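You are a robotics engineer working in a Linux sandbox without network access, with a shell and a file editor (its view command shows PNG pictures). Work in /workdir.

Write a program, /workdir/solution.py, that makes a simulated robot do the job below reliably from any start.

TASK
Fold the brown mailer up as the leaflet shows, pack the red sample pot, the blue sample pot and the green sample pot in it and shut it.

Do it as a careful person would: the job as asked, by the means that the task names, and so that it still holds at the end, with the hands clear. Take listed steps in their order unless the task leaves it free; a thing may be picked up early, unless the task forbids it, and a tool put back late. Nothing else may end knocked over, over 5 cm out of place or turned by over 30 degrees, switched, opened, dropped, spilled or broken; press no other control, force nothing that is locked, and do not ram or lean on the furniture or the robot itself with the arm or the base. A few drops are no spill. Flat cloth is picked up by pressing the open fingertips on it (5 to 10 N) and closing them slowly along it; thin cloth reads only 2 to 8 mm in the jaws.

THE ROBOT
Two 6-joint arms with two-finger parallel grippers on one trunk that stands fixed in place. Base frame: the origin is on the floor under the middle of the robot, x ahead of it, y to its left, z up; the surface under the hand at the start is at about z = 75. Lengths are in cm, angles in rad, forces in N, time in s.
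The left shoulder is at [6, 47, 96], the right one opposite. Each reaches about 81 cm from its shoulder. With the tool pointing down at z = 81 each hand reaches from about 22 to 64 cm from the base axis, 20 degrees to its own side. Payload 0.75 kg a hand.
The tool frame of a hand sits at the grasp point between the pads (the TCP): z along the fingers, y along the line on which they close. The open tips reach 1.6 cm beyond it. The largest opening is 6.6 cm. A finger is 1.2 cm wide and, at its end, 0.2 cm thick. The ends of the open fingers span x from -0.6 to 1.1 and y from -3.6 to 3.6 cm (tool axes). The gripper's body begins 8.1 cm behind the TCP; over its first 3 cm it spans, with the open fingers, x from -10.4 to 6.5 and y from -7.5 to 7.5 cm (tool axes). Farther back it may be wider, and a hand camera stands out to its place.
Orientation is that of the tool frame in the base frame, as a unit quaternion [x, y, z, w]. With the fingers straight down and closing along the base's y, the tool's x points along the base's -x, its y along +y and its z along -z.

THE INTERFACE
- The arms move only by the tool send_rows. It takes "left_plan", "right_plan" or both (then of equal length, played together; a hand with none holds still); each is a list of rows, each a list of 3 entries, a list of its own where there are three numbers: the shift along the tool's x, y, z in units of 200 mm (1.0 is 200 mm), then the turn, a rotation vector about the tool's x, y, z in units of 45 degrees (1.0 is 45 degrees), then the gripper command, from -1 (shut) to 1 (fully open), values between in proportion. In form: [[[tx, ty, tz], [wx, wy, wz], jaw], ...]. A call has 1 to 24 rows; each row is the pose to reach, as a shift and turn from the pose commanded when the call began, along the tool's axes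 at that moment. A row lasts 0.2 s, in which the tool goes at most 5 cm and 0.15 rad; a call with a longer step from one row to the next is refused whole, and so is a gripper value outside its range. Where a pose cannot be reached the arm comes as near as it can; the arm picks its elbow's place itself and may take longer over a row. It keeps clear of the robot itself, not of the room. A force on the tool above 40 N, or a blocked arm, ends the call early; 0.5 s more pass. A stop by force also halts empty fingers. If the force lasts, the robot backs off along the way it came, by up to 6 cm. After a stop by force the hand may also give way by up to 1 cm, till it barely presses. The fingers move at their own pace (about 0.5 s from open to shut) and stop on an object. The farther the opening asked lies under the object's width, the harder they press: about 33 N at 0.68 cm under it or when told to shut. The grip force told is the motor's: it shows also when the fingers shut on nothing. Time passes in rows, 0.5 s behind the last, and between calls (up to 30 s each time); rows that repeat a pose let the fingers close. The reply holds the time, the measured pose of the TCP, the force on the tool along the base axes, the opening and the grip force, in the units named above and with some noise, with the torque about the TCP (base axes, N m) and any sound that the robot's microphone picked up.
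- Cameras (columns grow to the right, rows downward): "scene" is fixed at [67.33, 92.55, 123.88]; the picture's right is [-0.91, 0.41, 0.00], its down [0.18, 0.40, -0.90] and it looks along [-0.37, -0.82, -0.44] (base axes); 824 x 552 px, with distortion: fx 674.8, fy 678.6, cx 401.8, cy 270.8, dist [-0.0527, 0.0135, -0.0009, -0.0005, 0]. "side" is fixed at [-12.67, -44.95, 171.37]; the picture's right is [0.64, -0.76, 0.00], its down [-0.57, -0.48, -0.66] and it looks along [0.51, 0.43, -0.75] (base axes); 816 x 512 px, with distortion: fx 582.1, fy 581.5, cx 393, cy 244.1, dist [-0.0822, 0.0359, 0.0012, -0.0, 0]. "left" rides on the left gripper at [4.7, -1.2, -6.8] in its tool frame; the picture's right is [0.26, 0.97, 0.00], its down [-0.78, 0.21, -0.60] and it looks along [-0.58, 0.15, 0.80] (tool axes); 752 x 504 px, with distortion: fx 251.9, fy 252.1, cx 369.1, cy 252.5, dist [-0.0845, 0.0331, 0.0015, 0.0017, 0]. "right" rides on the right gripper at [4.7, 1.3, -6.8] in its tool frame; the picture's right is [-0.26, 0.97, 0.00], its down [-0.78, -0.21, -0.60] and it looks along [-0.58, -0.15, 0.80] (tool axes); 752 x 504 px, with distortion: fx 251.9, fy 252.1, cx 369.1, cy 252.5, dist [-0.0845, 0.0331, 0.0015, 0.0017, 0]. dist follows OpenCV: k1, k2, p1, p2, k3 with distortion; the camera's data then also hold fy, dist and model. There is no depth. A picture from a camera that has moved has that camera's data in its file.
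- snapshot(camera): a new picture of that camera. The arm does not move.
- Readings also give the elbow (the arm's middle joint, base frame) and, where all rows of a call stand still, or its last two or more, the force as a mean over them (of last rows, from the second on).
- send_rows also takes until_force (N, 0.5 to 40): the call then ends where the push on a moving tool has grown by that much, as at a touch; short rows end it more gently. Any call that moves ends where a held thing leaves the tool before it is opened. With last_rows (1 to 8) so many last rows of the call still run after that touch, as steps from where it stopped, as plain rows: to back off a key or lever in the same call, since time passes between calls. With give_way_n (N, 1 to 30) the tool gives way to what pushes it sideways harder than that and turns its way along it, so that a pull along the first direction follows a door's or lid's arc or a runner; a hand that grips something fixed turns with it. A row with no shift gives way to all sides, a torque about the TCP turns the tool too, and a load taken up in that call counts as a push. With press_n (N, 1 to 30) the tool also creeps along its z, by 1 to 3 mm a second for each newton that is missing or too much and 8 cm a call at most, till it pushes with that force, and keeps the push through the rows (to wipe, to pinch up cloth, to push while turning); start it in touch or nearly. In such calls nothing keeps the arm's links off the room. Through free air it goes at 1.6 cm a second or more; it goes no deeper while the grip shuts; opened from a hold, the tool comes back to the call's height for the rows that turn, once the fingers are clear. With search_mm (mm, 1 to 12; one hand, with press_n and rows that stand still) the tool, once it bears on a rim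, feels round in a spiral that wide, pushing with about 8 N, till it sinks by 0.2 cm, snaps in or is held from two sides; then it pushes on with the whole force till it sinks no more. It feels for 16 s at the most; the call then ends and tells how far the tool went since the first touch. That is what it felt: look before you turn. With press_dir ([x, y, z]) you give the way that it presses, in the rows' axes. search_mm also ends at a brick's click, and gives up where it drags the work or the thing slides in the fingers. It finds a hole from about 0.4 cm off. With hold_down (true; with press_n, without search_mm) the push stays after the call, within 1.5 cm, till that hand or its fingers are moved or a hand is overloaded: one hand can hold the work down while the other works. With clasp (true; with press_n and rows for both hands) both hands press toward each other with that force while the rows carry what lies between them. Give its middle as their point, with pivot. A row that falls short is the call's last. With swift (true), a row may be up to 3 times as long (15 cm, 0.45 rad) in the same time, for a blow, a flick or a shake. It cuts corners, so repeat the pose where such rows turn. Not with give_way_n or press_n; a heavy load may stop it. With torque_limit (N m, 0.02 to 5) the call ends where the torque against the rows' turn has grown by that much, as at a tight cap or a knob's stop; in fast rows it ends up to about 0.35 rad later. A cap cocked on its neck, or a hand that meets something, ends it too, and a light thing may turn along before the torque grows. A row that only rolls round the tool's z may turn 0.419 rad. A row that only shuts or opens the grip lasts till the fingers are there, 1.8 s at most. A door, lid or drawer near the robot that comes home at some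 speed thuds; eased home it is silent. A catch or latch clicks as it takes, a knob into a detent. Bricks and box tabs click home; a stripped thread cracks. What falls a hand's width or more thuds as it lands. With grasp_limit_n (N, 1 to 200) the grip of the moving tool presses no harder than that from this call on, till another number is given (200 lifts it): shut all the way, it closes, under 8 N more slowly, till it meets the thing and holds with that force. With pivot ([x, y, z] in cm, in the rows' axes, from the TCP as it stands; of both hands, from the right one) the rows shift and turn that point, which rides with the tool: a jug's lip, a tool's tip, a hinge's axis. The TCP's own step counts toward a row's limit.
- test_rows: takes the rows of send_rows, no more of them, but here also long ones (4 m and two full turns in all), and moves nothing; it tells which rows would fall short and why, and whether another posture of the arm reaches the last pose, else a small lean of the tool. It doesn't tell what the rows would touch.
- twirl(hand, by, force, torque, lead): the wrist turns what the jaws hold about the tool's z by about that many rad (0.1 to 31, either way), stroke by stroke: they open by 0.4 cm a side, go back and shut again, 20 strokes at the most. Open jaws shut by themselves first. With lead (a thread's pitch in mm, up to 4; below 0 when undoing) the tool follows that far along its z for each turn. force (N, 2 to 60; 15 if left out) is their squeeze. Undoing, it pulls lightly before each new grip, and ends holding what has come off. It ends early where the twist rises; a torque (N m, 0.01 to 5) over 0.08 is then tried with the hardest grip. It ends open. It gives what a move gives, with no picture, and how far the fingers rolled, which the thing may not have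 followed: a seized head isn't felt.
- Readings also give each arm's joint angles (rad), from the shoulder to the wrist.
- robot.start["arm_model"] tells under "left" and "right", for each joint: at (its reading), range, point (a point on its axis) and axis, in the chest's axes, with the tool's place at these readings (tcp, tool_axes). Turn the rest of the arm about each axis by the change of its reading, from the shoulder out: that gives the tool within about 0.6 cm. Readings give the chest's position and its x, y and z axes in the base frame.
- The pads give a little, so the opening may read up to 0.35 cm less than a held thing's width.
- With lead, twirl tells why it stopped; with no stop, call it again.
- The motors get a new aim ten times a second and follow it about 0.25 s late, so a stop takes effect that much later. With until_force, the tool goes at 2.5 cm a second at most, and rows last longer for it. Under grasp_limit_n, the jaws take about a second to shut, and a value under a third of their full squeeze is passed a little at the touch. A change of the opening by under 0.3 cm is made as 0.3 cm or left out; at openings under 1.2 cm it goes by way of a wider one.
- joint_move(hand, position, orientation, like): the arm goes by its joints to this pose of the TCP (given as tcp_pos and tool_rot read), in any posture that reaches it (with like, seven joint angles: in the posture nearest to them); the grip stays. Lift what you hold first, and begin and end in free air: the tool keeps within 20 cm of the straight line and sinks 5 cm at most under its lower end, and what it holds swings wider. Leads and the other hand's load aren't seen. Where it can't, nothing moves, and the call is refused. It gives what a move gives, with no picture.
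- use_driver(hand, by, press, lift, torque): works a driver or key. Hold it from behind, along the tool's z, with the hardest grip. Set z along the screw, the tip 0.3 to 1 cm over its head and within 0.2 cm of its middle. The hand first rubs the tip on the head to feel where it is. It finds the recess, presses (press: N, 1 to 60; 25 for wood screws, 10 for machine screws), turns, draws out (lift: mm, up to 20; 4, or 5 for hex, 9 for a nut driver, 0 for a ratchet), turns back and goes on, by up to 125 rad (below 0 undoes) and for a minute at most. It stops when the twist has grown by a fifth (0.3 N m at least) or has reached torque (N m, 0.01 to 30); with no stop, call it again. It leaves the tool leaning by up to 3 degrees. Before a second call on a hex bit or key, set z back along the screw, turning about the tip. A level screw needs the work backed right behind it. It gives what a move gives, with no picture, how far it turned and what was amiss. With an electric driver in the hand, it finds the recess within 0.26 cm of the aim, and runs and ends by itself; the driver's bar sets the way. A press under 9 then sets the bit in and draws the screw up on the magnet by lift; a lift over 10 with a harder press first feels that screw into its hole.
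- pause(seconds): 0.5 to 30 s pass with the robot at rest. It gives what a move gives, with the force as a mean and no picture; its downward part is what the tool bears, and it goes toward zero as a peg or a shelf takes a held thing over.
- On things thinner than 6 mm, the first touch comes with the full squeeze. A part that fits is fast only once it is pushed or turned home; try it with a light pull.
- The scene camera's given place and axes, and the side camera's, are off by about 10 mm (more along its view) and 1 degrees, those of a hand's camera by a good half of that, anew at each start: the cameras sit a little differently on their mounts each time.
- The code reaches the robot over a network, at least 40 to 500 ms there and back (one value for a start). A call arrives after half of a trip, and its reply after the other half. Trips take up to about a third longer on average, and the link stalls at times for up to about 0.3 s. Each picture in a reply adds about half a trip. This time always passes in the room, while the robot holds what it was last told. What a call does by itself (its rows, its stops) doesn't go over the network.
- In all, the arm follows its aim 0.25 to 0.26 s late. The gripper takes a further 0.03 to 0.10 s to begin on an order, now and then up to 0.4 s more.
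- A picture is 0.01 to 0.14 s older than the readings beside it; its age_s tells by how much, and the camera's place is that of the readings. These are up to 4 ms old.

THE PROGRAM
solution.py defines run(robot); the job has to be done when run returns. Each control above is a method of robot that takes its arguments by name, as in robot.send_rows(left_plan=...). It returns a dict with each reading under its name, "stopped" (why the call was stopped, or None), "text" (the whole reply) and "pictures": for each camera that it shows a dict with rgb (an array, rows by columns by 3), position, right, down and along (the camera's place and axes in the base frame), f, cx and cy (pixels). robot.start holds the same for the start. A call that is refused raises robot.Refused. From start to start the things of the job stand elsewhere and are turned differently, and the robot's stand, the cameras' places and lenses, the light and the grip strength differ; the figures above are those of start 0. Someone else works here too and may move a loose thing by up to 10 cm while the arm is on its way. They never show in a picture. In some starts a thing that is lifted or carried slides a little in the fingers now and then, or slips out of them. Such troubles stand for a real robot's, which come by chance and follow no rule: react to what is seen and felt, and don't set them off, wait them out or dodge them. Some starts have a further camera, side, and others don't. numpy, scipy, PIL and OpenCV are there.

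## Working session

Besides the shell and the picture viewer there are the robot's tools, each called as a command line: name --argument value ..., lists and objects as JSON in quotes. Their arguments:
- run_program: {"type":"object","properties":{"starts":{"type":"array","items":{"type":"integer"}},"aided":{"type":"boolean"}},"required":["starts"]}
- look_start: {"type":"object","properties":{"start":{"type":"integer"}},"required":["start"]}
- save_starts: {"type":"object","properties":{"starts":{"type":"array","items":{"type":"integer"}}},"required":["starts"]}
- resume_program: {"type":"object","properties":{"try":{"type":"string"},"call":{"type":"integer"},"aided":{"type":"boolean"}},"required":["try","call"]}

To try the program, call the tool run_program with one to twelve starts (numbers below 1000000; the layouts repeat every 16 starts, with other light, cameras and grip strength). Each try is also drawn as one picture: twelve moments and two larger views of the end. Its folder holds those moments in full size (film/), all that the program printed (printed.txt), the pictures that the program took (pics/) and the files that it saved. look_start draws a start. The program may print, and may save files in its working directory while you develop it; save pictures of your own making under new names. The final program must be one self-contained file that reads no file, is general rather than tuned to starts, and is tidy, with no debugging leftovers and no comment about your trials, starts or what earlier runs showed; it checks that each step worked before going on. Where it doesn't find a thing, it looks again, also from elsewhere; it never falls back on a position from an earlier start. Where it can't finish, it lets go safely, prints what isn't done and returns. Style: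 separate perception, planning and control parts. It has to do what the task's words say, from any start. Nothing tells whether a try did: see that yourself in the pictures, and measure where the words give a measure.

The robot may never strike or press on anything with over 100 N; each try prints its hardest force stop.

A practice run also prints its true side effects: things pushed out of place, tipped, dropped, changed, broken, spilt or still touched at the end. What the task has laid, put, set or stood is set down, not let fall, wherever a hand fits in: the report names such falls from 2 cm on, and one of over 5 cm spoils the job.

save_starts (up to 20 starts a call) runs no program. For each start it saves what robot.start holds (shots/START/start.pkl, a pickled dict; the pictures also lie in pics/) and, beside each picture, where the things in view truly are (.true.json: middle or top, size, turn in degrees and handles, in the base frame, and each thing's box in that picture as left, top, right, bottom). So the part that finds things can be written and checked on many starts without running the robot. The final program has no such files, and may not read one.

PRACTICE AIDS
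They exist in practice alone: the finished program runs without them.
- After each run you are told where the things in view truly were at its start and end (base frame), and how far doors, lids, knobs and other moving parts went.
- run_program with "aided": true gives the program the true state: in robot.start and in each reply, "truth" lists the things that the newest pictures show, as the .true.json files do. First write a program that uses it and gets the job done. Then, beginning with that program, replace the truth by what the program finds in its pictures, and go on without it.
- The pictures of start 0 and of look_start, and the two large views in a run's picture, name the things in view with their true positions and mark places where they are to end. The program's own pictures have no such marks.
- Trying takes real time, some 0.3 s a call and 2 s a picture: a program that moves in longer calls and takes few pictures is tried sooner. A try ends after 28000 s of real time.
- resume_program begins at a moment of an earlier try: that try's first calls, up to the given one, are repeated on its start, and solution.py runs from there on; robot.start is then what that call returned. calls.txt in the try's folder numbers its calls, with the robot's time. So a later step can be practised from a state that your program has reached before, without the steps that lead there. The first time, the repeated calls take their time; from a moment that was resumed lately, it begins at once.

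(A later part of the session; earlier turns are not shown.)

```bash
cd /workdir; wc -l src/*.py dev/*.py; ls runs | tail -5
```

```text
   132 src/a_base.py
   195 src/b_model.py
   337 src/c_see.py
   317 src/d_plan.py
   184 src/e_move.py
   218 src/f_job.py
   134 dev/box.py
     4 dev/build.py
   127 dev/ctl.py
    27 dev/dv.py
    25 dev/ed.py
    70 dev/harness.py
  1393 dev/job.py
   160 dev/lib.py
    13 dev/mont.py
    11 dev/ov.py
    14 dev/plot.py
   112 dev/vis.py
  3473 total
030_start0
030_start4
031_start0
032_start0
033_start0
```

```bash
cd /workdir; cat src/a_base.py src/b_model.py
```

```text
"""Folds the brown mailer, packs the three sample pots in it and shuts it.

Lengths are in cm, forces in N, and angles in degrees (joint angles in rad).
The parts are: geometry, models, perception, planning, control and the job itself.
"""
from collections import namedtuple

import cv2
import numpy as np
from scipy.optimize import least_squares
from scipy.sparse.csgraph import dijkstra
from scipy.spatial import cKDTree
from scipy.spatial.distance import cdist
from scipy.spatial.transform import Rotation

TABLE = 75.0
UP = np.array([0.0, 0.0, 1.0])
HANDS = ("left", "right")
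COLOURS = ("red", "blue", "green")


class Trouble(Exception):
    """A step did not go as planned."""


# ======================================================================================
# Geometry
# ======================================================================================

def unit(v):
    return np.asarray(v, float) / np.linalg.norm(v)


def cos_sin(degrees):
    return np.cos(np.radians(degrees)), np.sin(np.radians(degrees))


def pose(rotation, position):
    T = np.eye(4)
    T[:3, :3], T[:3, 3] = rotation, position
    return T


def inverse(T):
    return pose(T[:3, :3].T, -T[:3, :3].T @ T[:3, 3])


def apply(T, points):
    return np.asarray(points, float) @ T[:3, :3].T + T[:3, 3]


def shifted(T, shift):
    return pose(T[:3, :3], T[:3, 3] + shift)


def rot_exp(vector):
    return Rotation.from_rotvec(vector).as_matrix()


def rot_log(matrix):
    return Rotation.from_matrix(matrix).as_rotvec()


def rot_y(rad):
    c, s = np.cos(rad), np.sin(rad)
    return np.array([[c, 0, s], [0, 1.0, 0], [-s, 0, c]])


def rot_z(rad):
    c, s = np.cos(rad), np.sin(rad)
    return np.array([[c, -s, 0], [s, c, 0], [0, 0, 1.0]])


def turn_about(point, axis, degrees):
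    """The motion that turns space about an axis through a point."""
    R = rot_exp(np.radians(degrees) * np.asarray(axis, float))
    return pose(R, point - R @ point)


def nudged(T, change):
    """T shifted by change[:3] and turned about its own origin by change[3:]."""
    return pose(rot_exp(change[3:]) @ T[:3, :3], T[:3, 3] + change[:3])


def difference(A, B):
    """The change that nudges B into A."""
    return np.r_[A[:3, 3] - B[:3, 3], rot_log(A[:3, :3] @ B[:3, :3].T)]


def apart(A, B):
    """Distance (cm) and angle (rad) between two poses."""
    change = difference(A, B)
    return np.linalg.norm(change[:3]), np.linalg.norm(change[3:])


def blend(A, B, share):
    return nudged(A, share * difference(B, A))


def on_table(x, y, heading):
    return pose(rot_z(np.radians(heading)), [x, y, TABLE])


def heading_of(T):
    return np.degrees(np.arctan2(T[1, 0], T[0, 0]))


def leaning(azimuth, lean, roll=0.0):
    """Fingers leaning from straight down toward an azimuth; at roll 0 they close levelly."""
    azimuth, lean, roll = np.radians([azimuth, lean, roll])
    return rot_z(azimuth) @ rot_y(-lean) @ np.diag([-1.0, 1, -1]) @ rot_z(roll)


def fingers_along(direction, closing):
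    z = unit(direction)
    y = unit(closing - z * (z @ closing))
    return np.c_[np.cross(y, z), y, z]


def polygon_grid(corners, step):
    """Points that fill a convex polygon."""
    corners = np.array(corners, float)
    low, high = corners.min(0), corners.max(0)
    counts = np.maximum(np.round((high - low) / step), 1).astype(int)
    axes = [low[i] + (np.arange(counts[i]) + 0.5) * (high[i] - low[i]) / counts[i] for i in (0, 1)]
    grid = np.stack(np.meshgrid(*axes), -1).reshape(-1, 2)
    outline = corners.astype(np.float32)
    return grid[[cv2.pointPolygonTest(outline, tuple(map(float, p)), False) >= 0 for p in grid]]


def at_height(points, z):
    return np.c_[points, np.full(len(points), z)]
# ======================================================================================
# Models: the mailer and the robot
# ======================================================================================
# The mailer's frame lies under the middle of its base: u toward the lid, v to the left.
# A side is +1 (left) or -1 (right); an end is +1 (back, with the lid) or -1 (front).

CARD = 0.3
HALF_DEPTH, HALF_WIDTH, WALL = 5.9, 9.0, 6.3
STRIP_HINGE, STRIP_TOP, INNER_WALL = 9.3, 0.7, 6.1
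EAR, LID, TUCK, WING, WING_HINGE = 5.3, 11.45, 5.55, 5.25, 8.25
POT_RADIUS, POT_HEIGHT, BOARD = 1.9, 3.4, 0.5
SIDE_NAMES, END_NAMES = {1: "left", -1: "right"}, {1: "back", -1: "front"}

Panel = namedtuple("Panel", "parent hinge axis corners rim along fill")


def ear_name(end, side):
    return f"{SIDE_NAMES[side]} {END_NAMES[end]} ear"


def part_name(side, part):
    return f"{SIDE_NAMES[side]} {part}"


def make_panel(parent, hinge, outward, corners):
    corners = np.array(corners, float)
    rim, along = [], []
    for a, b in zip(corners, np.roll(corners, -1, 0)):
        count = max(1, round(np.linalg.norm(b - a) / 0.5))
        for i in range(count):
            rim += [[*(a + (b - a) * (i + 0.5) / count), z] for z in (-CARD / 2, CARD / 2)]
            along += [[*unit(b - a), 0]] * 2
    return Panel(parent, np.array([*hinge, 0.0]), np.array([outward[1], -outward[0], 0.0]), corners,
                 np.array(rim), np.array(along), at_height(polygon_grid(corners, 0.9), 0))


def make_panels():
    """The blank as it lies flat; each panel hangs on its parent by a crease."""
    def rectangle(u0, u1, v0, v1):
        return [(u0, v0), (u1, v0), (u1, v1), (u0, v1)]
    ear = [(6.3, 9.0), (11.9, 9.0), (11.9, 11.5), (10.3, 14.3), (6.3, 14.3)]
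    wing = [(12.6, 8.25), (22.9, 8.25), (21.2, 13.5), (17.6, 13.55), (16.0, 12.65), (14.6, 11.6), (13.4, 10.1)]
    tuck = [(23.65, -7.7), (27.6, -7.7), (28.7, -7.2), (29.2, -6.2),
            (29.2, 6.2), (28.7, 7.2), (27.6, 7.7), (23.65, 7.7)]
    panels = {"base": make_panel(None, (0, 0), (1, 0), rectangle(-5.9, 5.9, -9.3, 9.3)),
              "front": make_panel("base", (-5.9, 0), (-1, 0), rectangle(-12.2, -5.9, -9, 9)),
              "back": make_panel("base", (5.9, 0), (1, 0), rectangle(5.9, 12.2, -9, 9)),
              "lid": make_panel("back", (12.2, 0), (1, 0), rectangle(12.2, 23.65, -8.25, 8.25)),
              "tuck": make_panel("lid", (23.65, 0), (1, 0), tuck)}
    for side in SIDE_NAMES:
        outer, top, inner = (part_name(side, part) for part in ("outer", "top", "inner"))
        parts = [(ear_name(end, side), END_NAMES[end], 9.0, np.multiply(ear, (end, 1))) for end in END_NAMES]
        parts += [(part_name(side, "wing"), "lid", 8.25, wing),
                  (outer, "base", 9.3, rectangle(-6.05, 6.05, 9.3, 15.6)),
                  (top, outer, 15.6, rectangle(-5.45, 5.45, 15.6, 16.3)),
                  (inner, top, 16.3, rectangle(-5.45, 5.45, 16.3, 22.4))]
        for name, parent, hinge, corners in parts:
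            panels[name] = make_panel(parent, (0, hinge * side), (0, side), np.multiply(corners, (1, side)))
    return panels


PANELS = make_panels()


def carried_by(hinge, name):
    """Whether a panel moves with a crease."""
    return name is not None and (name == hinge or carried_by(hinge, PANELS[name].parent))


class Mailer:
    """Where the mailer stands and how far each crease is folded."""

    def __init__(self, place, angles=None):
        self.place = place
        self.angles = {name: 0.0 for name in PANELS} | (angles or {})
        self.frames = {"base": place @ pose(np.eye(3), UP * CARD / 2)}
        for name, panel in PANELS.items():
            if panel.parent:
                self.frames[name] = self.frames[panel.parent] @ turn_about(panel.hinge, panel.axis, self.angles[name])

    def placed(self, place):
        return Mailer(place, self.angles)

    def folded(self, angles):
        return Mailer(self.place, self.angles | angles)

    def points(self, names=PANELS, rims=True):
        """Points all over the named panels."""
        return np.vstack([apply(self.frames[name], np.vstack([PANELS[name].fill, PANELS[name].rim[::2]]) if rims
                                else PANELS[name].fill) for name in names])

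    def point(self, *local):
        return apply(self.place, local)

    def direction(self, *local):
        return self.place[:3, :3] @ local


def crease_moment(angle, length):
    """The moment (N cm) that a crease of this length takes to fold it so far."""
    return 2.2 * length * np.radians(min(angle, 0.4 * angle + 7.2))


# Poses of a hand are those of its tip frame: the tool's axes, midway between the fingertips.
TIP = pose(np.eye(3), [0.44, 0.0, 1.6])
OPEN = 6.6
JOINTS = [0, 1, 3, 4, 5, 6]
PLATFORM_FRONT, PLATFORM_TOP = 18.0, 83.3


class Arm:
    """Kinematics of one arm, from its joint angles to its tip frame."""
    UPPER, FORE, HAND = np.array([5.955, 0, 30.0]), 30.0, 19.97

    def __init__(self, start, name):
        model = start["arm_model"][name]
        self.shoulder = np.array(model["point"][1]) + np.round(start["chest position"], 1)
        self.sense = model["axis"][0][2]
        self.limits = np.array(model["range"])[JOINTS]

    def chain(self, q):
        """The tip frame, and a point on each joint's axis and that axis."""
        R0 = rot_z(self.sense * q[0])
        R1 = R0 @ rot_y(q[1])
        R2 = R1 @ rot_y(q[2])
        R3 = R2 @ rot_z(self.sense * q[3])
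        R4 = R3 @ rot_y(q[4])
        R5 = R4 @ rot_z(self.sense * q[5])
        elbow = self.shoulder + R1 @ self.UPPER
        wrist = elbow + R2[:, 2] * self.FORE
        axes = [self.sense * UP, R0[:, 1], R1[:, 1], self.sense * R2[:, 2], R3[:, 1], self.sense * R4[:, 2]]
        return (pose(R5, wrist + R5[:, 2] * self.HAND) @ TIP,
                np.array([self.shoulder, self.shoulder, elbow, wrist, wrist, wrist]), np.array(axes))

    def forward(self, q):
        return self.chain(q)[0]

    def room(self, q):
        """How far the joints are from their nearest limit."""
        return np.minimum(q - self.limits[:, 0], self.limits[:, 1] - q).min()

    def postures(self, T):
        """The elbow-up joint angles that give this tip frame."""
        reach = apply(T, -TIP[:3, 3] - UP * self.HAND) - self.shoulder
        upper, crook = np.linalg.norm(self.UPPER), np.arctan2(self.UPPER[0], self.UPPER[2])
        cosine = (reach @ reach - upper ** 2 - self.FORE ** 2) / (2 * upper * self.FORE)
        if abs(cosine) >= 1:
            return []
        yaw, bend = np.arctan2(reach[1], reach[0]), np.arccos(cosine)
        lift = (np.arctan2(np.hypot(*reach[:2]), reach[2]) - crook
                - np.arctan2(self.FORE * np.sin(bend), upper + self.FORE * cosine))
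        W = (rot_z(yaw) @ rot_y(lift + bend + crook)).T @ T[:3, :3]
        return [np.array([self.sense * yaw, lift, bend + crook, self.sense * np.arctan2(k * W[1, 2], k * W[0, 2]),
                          k * np.arccos(np.clip(W[2, 2], -1, 1)), self.sense * np.arctan2(k * W[2, 1], -k * W[2, 0])])
                for k in (1, -1)]

    def balls(self, q, width):
        """Spheres (x, y, z, radius) that cover the gripper and the arm's links."""
        T, points, _ = self.chain(q)
        gripper = GRIPPER[:, :3] + np.outer(GRIPPER[:, 4], [0, width / 2, 0])
        links = np.vstack([np.linspace(points[3], points[2], 9)[1:], np.linspace(points[2], points[1], 7)[1:-1]])
        return np.vstack([np.c_[apply(T, gripper), GRIPPER[:, 3]], at_height(links, 3.2)])

    def radius(self, q):
        """How far from the robot's axis the gripper reaches."""
        return (np.hypot(*apply(self.forward(q), GRIPPER[:, :3])[:, :2].T) + GRIPPER[:, 3]).max()


def make_gripper():
    """Spheres in the tip frame: x, y, z, radius, and the finger they ride on (0 for the body)."""
    balls = []
    for finger in (1, -1):
        for back in (0.4, 1.2, 2.2, 3.4, 4.8, 6.3, 7.8):
            half = 0.1 + min(back, 6.8) * 0.17
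            spread = 0.6 + min(back, 6.8) * 0.35 - half
            for x in [0] if back < 1 else [-spread, spread] if back < 3 else [-spread, 0, spread]:
                balls.append([x - 0.06 * back, finger * half, -back, max(half, 0.35), finger])
    balls += [[x, y, -11.2, 1.7, 0] for x in (-2.0, 1.2) for y in np.linspace(-6, 6, 7)]
    balls += [[4.2, y, z, 2.1, 0] for y in (-1.2, 1.2) for z in (-9.8, -11.6)]
    balls += [[-8.4, y, z, 2.5, 0] for y in (-1, 1) for z in (-14.4, -16.1)] + [[-4.9, 0, -14.6, 2, 0]]
    return np.array(balls + [[-0.44, 0, z, 3.6, 0] for z in (-14.6, -18.1, -21.6)])


GRIPPER = make_gripper()
FINGER_BALLS = np.count_nonzero(GRIPPER[:, 4])


def out_of_sight(eye, points, balls):
    """Which points the robot's platform or the spheres hide from the eye."""
    rays, to_balls = points - eye, balls[:, :3] - eye
    lengths = np.linalg.norm(rays, axis=1, keepdims=True)
    along = rays / lengths @ to_balls.T
    behind_balls = ((to_balls ** 2).sum(1) - along ** 2 < balls[:, 3] ** 2) & (along > 0) & (along < lengths)
    at_top = eye[0] + rays[:, 0] * np.clip((PLATFORM_TOP - eye[2]) / (rays[:, 2] + 1e-9), 0, 1)
    return behind_balls.any(1) | (np.minimum(at_top, points[:, 0]) < PLATFORM_FRONT + 1) & (points[:, 2] < PLATFORM_TOP)
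```

```bash
cd /workdir; cat src/d_plan.py
```

```text
# ======================================================================================
# Planning
# ======================================================================================

# One station of a hand's path: its tip frame, its opening and the force it should give there.
Way = namedtuple("Way", "pose width push", defaults=(OPEN, np.zeros(3)))


def placed(place, ways):
    """Ways given in the mailer's frame, in the base frame."""
    return [Way(place @ way.pose, way.width, place[:3, :3] @ way.push) for way in ways]


def between(a, b, share):
    return Way(blend(a.pose, b.pose, share), a.width + share * (b.width - a.width), a.push + share * (b.push - a.push))


def subdivide(first, ways, step, turn):
    """The path from first through the ways, in steps no longer than these (cm, rad)."""
    steps = []
    for a, b in zip([first, *ways], ways):
        distance, angle = apart(a.pose, b.pose)
        count = int(max(1, np.ceil(distance / step), np.ceil(angle / turn)))
        steps += [between(a, b, (i + 1) / count) for i in range(count)]
    return steps


def shortest_route(nodes, weights, passable):
    """The cheapest chain of passable links from the first node to the second, or None."""
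    nodes = np.array(nodes)
    costs = np.linalg.norm((nodes[:, None] - nodes[None]) * weights, axis=2)
    costs += 0.1 * costs[0, 1] + 1e-6
    checked = set()
    for _ in range(600):
        lengths, before = dijkstra(costs, indices=0, return_predecessors=True)
        if np.isinf(lengths[1]):
            break
        chain = [1]
        while chain[0]:
            chain.insert(0, before[chain[0]])
        for link in zip(chain, chain[1:]):
            if link not in checked and not passable(*nodes[list(link)]):
                costs[link] = costs[link[::-1]] = np.inf
                break
            checked.add(link)
        else:
            return list(nodes[chain[1:]])
    return None


def straight_legs(arm, start, goal):
    """A move of the joints, cut into legs on which the tool swings little from its straight line."""
    path = np.array([apply(arm.forward(q), -TIP[:3, 3]) for q in np.linspace(start, goal, 9)])
    swing = np.linalg.norm(path - np.linspace(path[0], path[-1], 9), axis=1).max()
    if swing < 12 and path[:, 2].min() > min(path[0, 2], path[-1, 2]) - 3 and np.abs(goal - start).max() < 2.2:
        return [goal]
    middle = (start + goal) / 2
    return straight_legs(arm, start, middle) + straight_legs(arm, middle, goal)


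class Room:
    """What is known to stand on the table, and how the arms keep clear of it."""
    FAR, NEAR, ENOUGH = 67.0, 67.0, 1.5

    def __init__(self, hands):
        self.hands = hands
        self.mailer, self.board, self.pots = None, None, {}

    def other(self, hand):
        return next(h for h in self.hands.values() if h is not hand)

    def fixed_gap(self, balls, fingers=True):
        """How far the spheres are from the table, the robot's platform, the pots and the unseen room."""
        x, y, z, r = balls.T
        solid = np.ones(len(r), bool) if fingers else r > 1
        gaps = [(z - r - TABLE)[solid], self.FAR - x - r,
                np.hypot(np.maximum(x - PLATFORM_FRONT, 0), np.maximum(z - PLATFORM_TOP, 0)) - r - 1.5]
        for pot in self.pots.values():
            beside = np.maximum(np.hypot(x - pot[0], y - pot[1]) - POT_RADIUS, 0)
            gaps.append(np.hypot(beside, np.maximum(z - pot[2], 0)) - r)
        edge = -25 if self.board is None else self.board[:, 1].min() - 12
        gaps.append(np.linalg.norm(np.maximum([39 - x, y - edge, z - TABLE - 28], 0), axis=0) - r)
        return min(gap.min() for gap in gaps)

    @staticmethod
    def ball_gap(balls, others):
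        return (cdist(balls[:, :3], others[:, :3]) - balls[:, 3:] - others[:, 3]).min()

    def free_gap(self, hand, width):
        """A function that tells how far from everything the arm is in a posture."""
        others, card = self.other(hand).balls(), cKDTree(self.mailer.points())

        def gap(q):
            balls = hand.arm.balls(q, width)
            return min(self.fixed_gap(balls), self.ball_gap(balls, others) - 0.5,
                       (card.query(balls[:, :3])[0] - balls[:, 3]).min() - 0.4)
        return gap

    def route(self, hand, goal, width):
        """Postures that lead the arm to the goal through free air."""
        arm, gap = hand.arm, self.free_gap(hand, width)
        ends = [(arm.forward(q)[:3, 3], gap(q)) for q in (hand.q, goal)]
        farthest = max(self.NEAR, arm.radius(hand.q) + 1, arm.radius(goal) + 1)

        def clear(q):
            tip = arm.forward(q)[:3, 3]
            needed = min(4.0, *(room - 0.3 + 0.2 * np.linalg.norm(tip - end) for end, room in ends))
            return gap(q) > needed and arm.radius(q) < farthest

        def passable(a, b):
            count = int(np.abs(b - a) @ [55, 50, 45, 14, 22, 12] / 3) + 2
            return all(clear(a + (b - a) * share) for share in (np.arange(1, count) * 0.618) % 1)

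        nodes, chance = [hand.q, goal], np.random.default_rng(0)
        if passable(hand.q, goal):
            return [goal]
        for q in (hand.q, goal):
            T = arm.forward(q)
            for rise, back in ((6, 0), (12, 0), (22, 0), (0, 7), (6, 7), (14, 10)):
                nodes += arm.postures(shifted(T, rise * UP - back * T[:3, 2]))
        for spread in (0.5, 1.0, 1.5):
            shares = chance.uniform(size=(60, 1))
            nodes += list(hand.q + (goal - hand.q) * shares + [0, -0.25, -0.15, 0, 0, 0]
                          + spread * chance.normal(size=(60, 6)) * [0.3, 0.35, 0.35, 0.5, 0.5, 0.5])
            nodes[2:] = [q for q in nodes[2:] if hand.within_limits(q) > 0.05 and clear(q)]
            route = shortest_route(nodes, np.array([2, 2, 2, 1, 1, 0.7]), passable)
            if route:
                return route
        raise Trouble(f"no free way for the {hand.name} arm")

    def margin(self, hand, ways, q, others):
        """The least margin (cm) to obstacles and joint limits on a path begun in posture q."""
        least = np.inf
        for way in [ways[0], *subdivide(ways[0], ways[1:], 5.0, 0.3)]:
            following = hand.posture(way.pose, q)
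            if following is None or np.abs(following - q).max() > 0.9:
                return -np.inf
            q, balls = following, hand.arm.balls(following, way.width)
            least = min(least, 15 * hand.within_limits(q), 10 * abs(q[4]) - 0.5, self.fixed_gap(balls, fingers=False),
                        np.inf if others is None else self.ball_gap(balls, others))
        return least

    def best_posture(self, hand, ways, others=None):
        """The posture in which to begin a path, and the path's margin."""
        options = [(q, self.margin(hand, ways, q, others)) for q in hand.arm.postures(ways[0].pose)]
        return max(options, key=lambda o: min(o[1], self.ENOUGH) - 0.02 * np.abs(o[0] - hand.q).sum(),
                   default=(None, -np.inf))

    def footprint_gap(self, mailer):
        """A function that tells how far the mailer's low parts are from the other things, at any place."""
        local = apply(inverse(mailer.place), mailer.points())[::2]
        things = [at_height(polygon_grid(self.board, 0.8), TABLE + BOARD)]
        things += [pot + [*np.multiply(cos_sin(a), POT_RADIUS), -z] for pot in self.pots.values()
                   for a in range(0, 360, 30) for z in (0, 1.5)]
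        tree = cKDTree(np.vstack(things))

        def gap(place):
            x, y, z = (points := apply(place, local)).T
            high = z > TABLE + 2
            return min(tree.query(points, distance_upper_bound=6)[0].min() - 0.4, self.FAR + 4 - x.max(),
                       np.min(x[high] - PLATFORM_FRONT, initial=np.inf), x.min() - 12)
        return gap

    def work_margin(self, place, holder, hold, worker, paths, needed):
        """The least margin of a piece of work with the mailer at this place; ends early below needed."""
        q, least = self.best_posture(holder, placed(place, hold))
        for path in paths:
            if least < needed:
                break
            others = holder.arm.balls(holder.posture(place @ hold[-1].pose, q), hold[-1].width)
            least = min(least, self.best_posture(worker, placed(place, path), others)[1])
        return least

    def choose_place(self, liked, shapes, holder, holds, worker, paths):
        """The place and the hold that leave the work enough margin, near the liked (x, y, heading).

        Places where the wrist reaches far out, where unseen things may stand, are shunned."""
        gaps = [self.footprint_gap(shape) for shape in shapes]
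        wrists = np.array([apply(way.pose, -UP * Arm.HAND) for path in paths for way in path])

        def cost(spot):
            reach = np.hypot(*apply(on_table(*spot), wrists)[:, :2].T).max()
            return 0.04 * np.linalg.norm((spot - liked) * [1, 1, 0.3]) + 0.1 * np.clip(reach + 5 - self.NEAR, 0, 7)

        spots = [np.add(liked, (dx, dy, turn)) for dx in range(-8, 9, 2) for dy in np.arange(-6, 17, 1.5)
                 for turn in range(-28, 29, 7)]
        here = np.r_[self.mailer.place[:2, 3], heading_of(self.mailer.place)]
        ranked = sorted([(cost(here) - 0.3, here), *((cost(spot), spot) for spot in spots)], key=lambda pair: pair[0])
        best = (-np.inf, None, None)
        for spot_cost, spot in ranked:
            needed, place = max(best[0] + spot_cost, 0.3), on_table(*spot)
            if needed >= self.ENOUGH:
                break
            free = min(self.ENOUGH, *(gap(place) for gap in gaps))
            for hold in holds if free > max(needed, 0.8) else []:
                margin = min(free, self.work_margin(place, holder, hold, worker, paths, needed))
                if margin > needed:
                    best, needed = (margin - spot_cost, place, hold), margin
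        if best[1] is None:
            raise Trouble("no room to work on the mailer")
        return best[1:]

    def slide_route(self, goal):
        """Places through which the mailer slides to the goal without meeting the other things."""
        gap = self.footprint_gap(self.mailer)
        ends = np.array([[*place[:2, 3], heading_of(place)] for place in (self.mailer.place, goal)])
        weights, rooms = np.array([1, 1, 0.35]), [gap(on_table(*end)) for end in ends]

        def clear(spot):
            away = np.linalg.norm((ends - spot) * weights, axis=1)
            return gap(on_table(*spot)) > min(2.0, *(rooms + 0.2 * away - 0.4))

        def passable(a, b):
            return all(map(clear, np.linspace(a, b, int(np.linalg.norm((b - a) * weights)) + 2)))

        chance = np.random.default_rng(0)
        nodes = ends[0] + (ends[1] - ends[0]) * chance.uniform(size=(150, 1)) + chance.normal(size=(150, 3)) * [4, 4, 12]
        route = shortest_route([*ends, *filter(clear, nodes)], weights, passable)
        if route is None:
            raise Trouble("no way to slide the mailer")
        return [on_table(*spot) for spot in route]

    def blinds(self, hand, balls):
        """The spheres that may stand before a hand's camera."""
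        return np.vstack([balls[:FINGER_BALLS], self.other(hand).balls()])

    def viewpoints(self, hand, points, azimuths, leans, distances, count):
        """Free postures from which the hand's camera sees the most of these points."""
        gap, chance, found = self.free_gap(hand, OPEN), np.random.default_rng(0), []
        for _ in range(100 * count):
            sight = leaning(chance.uniform(*azimuths), chance.uniform(*leans), chance.uniform(-180, 180))
            R = sight @ rot_y(np.radians(14))
            T = pose(R, points.mean(0) - sight[:, 2] * chance.uniform(*distances) - R @ hand.mount[:3, 3])
            for q in hand.arm.postures(T):
                if hand.within_limits(q) > 0.08 and hand.arm.radius(q) < self.NEAR and gap(q) > 3.5:
                    x, y, z = apply(inverse(T @ hand.mount), points).T
                    hidden = out_of_sight((T @ hand.mount)[:3, 3], points, self.blinds(hand, hand.arm.balls(q, OPEN)))
                    found.append((np.mean((np.abs(x) < 1.35 * z) & (np.abs(y) < 0.95 * z) & ~hidden), q))
            if len(found) >= 3 * count:
                break
        return [q for _, q in sorted(found, key=lambda pair: -pair[0])[:max(count, len(found) // 3)]]


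def telling_postures(hand, options, target, count):
    """The postures whose pictures of the target tell most about the joints' offsets."""
    def information(q):
        _, points, axes = hand.arm.chain(q)
        J = np.c_[np.cross(axes, target - points), axes].T
        J = np.c_[J, np.eye(6)[:, [0, 1, 5]]] / sigmas_of(0.1, 0.4)[:, None]
        return J.T @ J
    known, chosen = np.diag(np.r_[np.full(6, 400.0), 1e-2, 1e-2, 1.0]), [hand.q]
    for _ in range(count):
        options = [q for q in options if np.abs(q - chosen[-1]).max() > 0.4] or options
        chosen.append(max(options, key=lambda q: np.linalg.slogdet(known + information(q))[1]
                          - 0.05 * np.abs(q - chosen[-1]).sum()))
        known = known + information(chosen[-1])
    return chosen[1:]


# ---- paths, in the mailer's frame

def drag_presses():
    """Where two fingertips can turn the blank: on a narrow panel, which rubs the table close to them."""
    return [pose(leaning(azimuth, 0), [0, v, CARD]) for v in (12.45, -12.45, -19.3) for azimuth in (90, -90)]


def dragging(path, press):
    """The steps of fingertips that slide the blank along a path of tip poses (base frame).

    The blank only turns while it slides, so a turn on the spot is made with strokes to and fro."""
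    poses = []
    for a, b in zip(path, path[1:]):
        distance, angle = apart(a, b)
        strokes = int(np.ceil(max(0, 35 * angle - distance - 1) / 5))
        count = int(max(distance / 0.7, 10 * strokes, angle / 0.04)) + 1
        for share in np.arange(1, count + 1) / count:
            T = blend(a, b, share)
            poses.append(shifted(T, T[:3, 0] * np.sign(T[1, 0]) * 1.25 * (1 - np.cos(2 * np.pi * strokes * share))))
    moves = np.diff([T[:3, 3] for T in (path[0], *poses)], axis=0)
    pulls = 0.3 * press * moves / np.maximum(np.linalg.norm(moves, axis=1, keepdims=True), 0.2)
    return [Way(T, OPEN, pull - press * UP) for T, pull in zip(poses, pulls)]


def strip_holds():
    """Ways for the right hand to pin the flat right strip down under its open fingertips."""
    return [[Way(pose(leaning(90, lean), [0, -v, z])) for z in (5, CARD)] for v, lean in ((17.5, 15), (19.5, 22), (20.5, 32))]


def edge_lift(edge, inward, length, angle):
    """The outer finger's pad against a flat flap's edge, once friction has lifted the flap by this angle."""
    R = leaning(np.degrees(np.arctan2(inward[1], inward[0])), 10, -90)
    c, s = cos_sin(angle)
    outward, onward = UP * s - inward * c, UP * c + inward * s
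    pad = edge + inward * length + outward * (length - np.interp(angle, [60, 90], [0, 0.5]))
    push = onward * np.interp(angle, [0, 35], [0, 1.5]) - outward * np.interp(angle, [10, 60], [2.5, 1.0])
    return Way(pose(R, pad + R[:, 1] * np.sign(R[2, 1]) * OPEN / 2), OPEN, push)


def ear_lift(end, angle):
    return edge_lift(np.array([8.3 * end, HALF_WIDTH + EAR, 0]), np.array([0, -1.0, 0]), EAR, angle)


def ear_grasp(end, wall, ear, out=0.0, width=0.0):
    """The fingers round the left ear of a wall, with the wall and the ear at these angles."""
    (c, s), (ce, se), (cs, ss) = cos_sin(wall), cos_sin(ear), cos_sin(30)
    up_wall, off_wall = np.array([end * c, 0, s]), np.array([-end * s, 0, c])
    along_ear = ce * np.array([0, 1.0, 0]) + se * off_wall
    z, x = -cs * along_ear - ss * up_wall, ss * along_ear - cs * up_wall
    tip = np.array([HALF_DEPTH * end, HALF_WIDTH, CARD / 2]) + 2.3 * up_wall + (1.9 + out) * along_ear
    return Way(pose(np.c_[x, np.cross(z, x), z], tip), width)


def wall_swing(end, ear):
    """Swings a wall by its ear far over the base, so that it springs back to upright."""
    stations = ((0, ear), (15, 54), (30, 50), (45, 43), (60, 32), (75, 18), (90, 0), (105, -15), (120, -25),
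                (135, -32), (150, -36), (165, -38))
    return [ear_grasp(end, *station) for station in stations]
```

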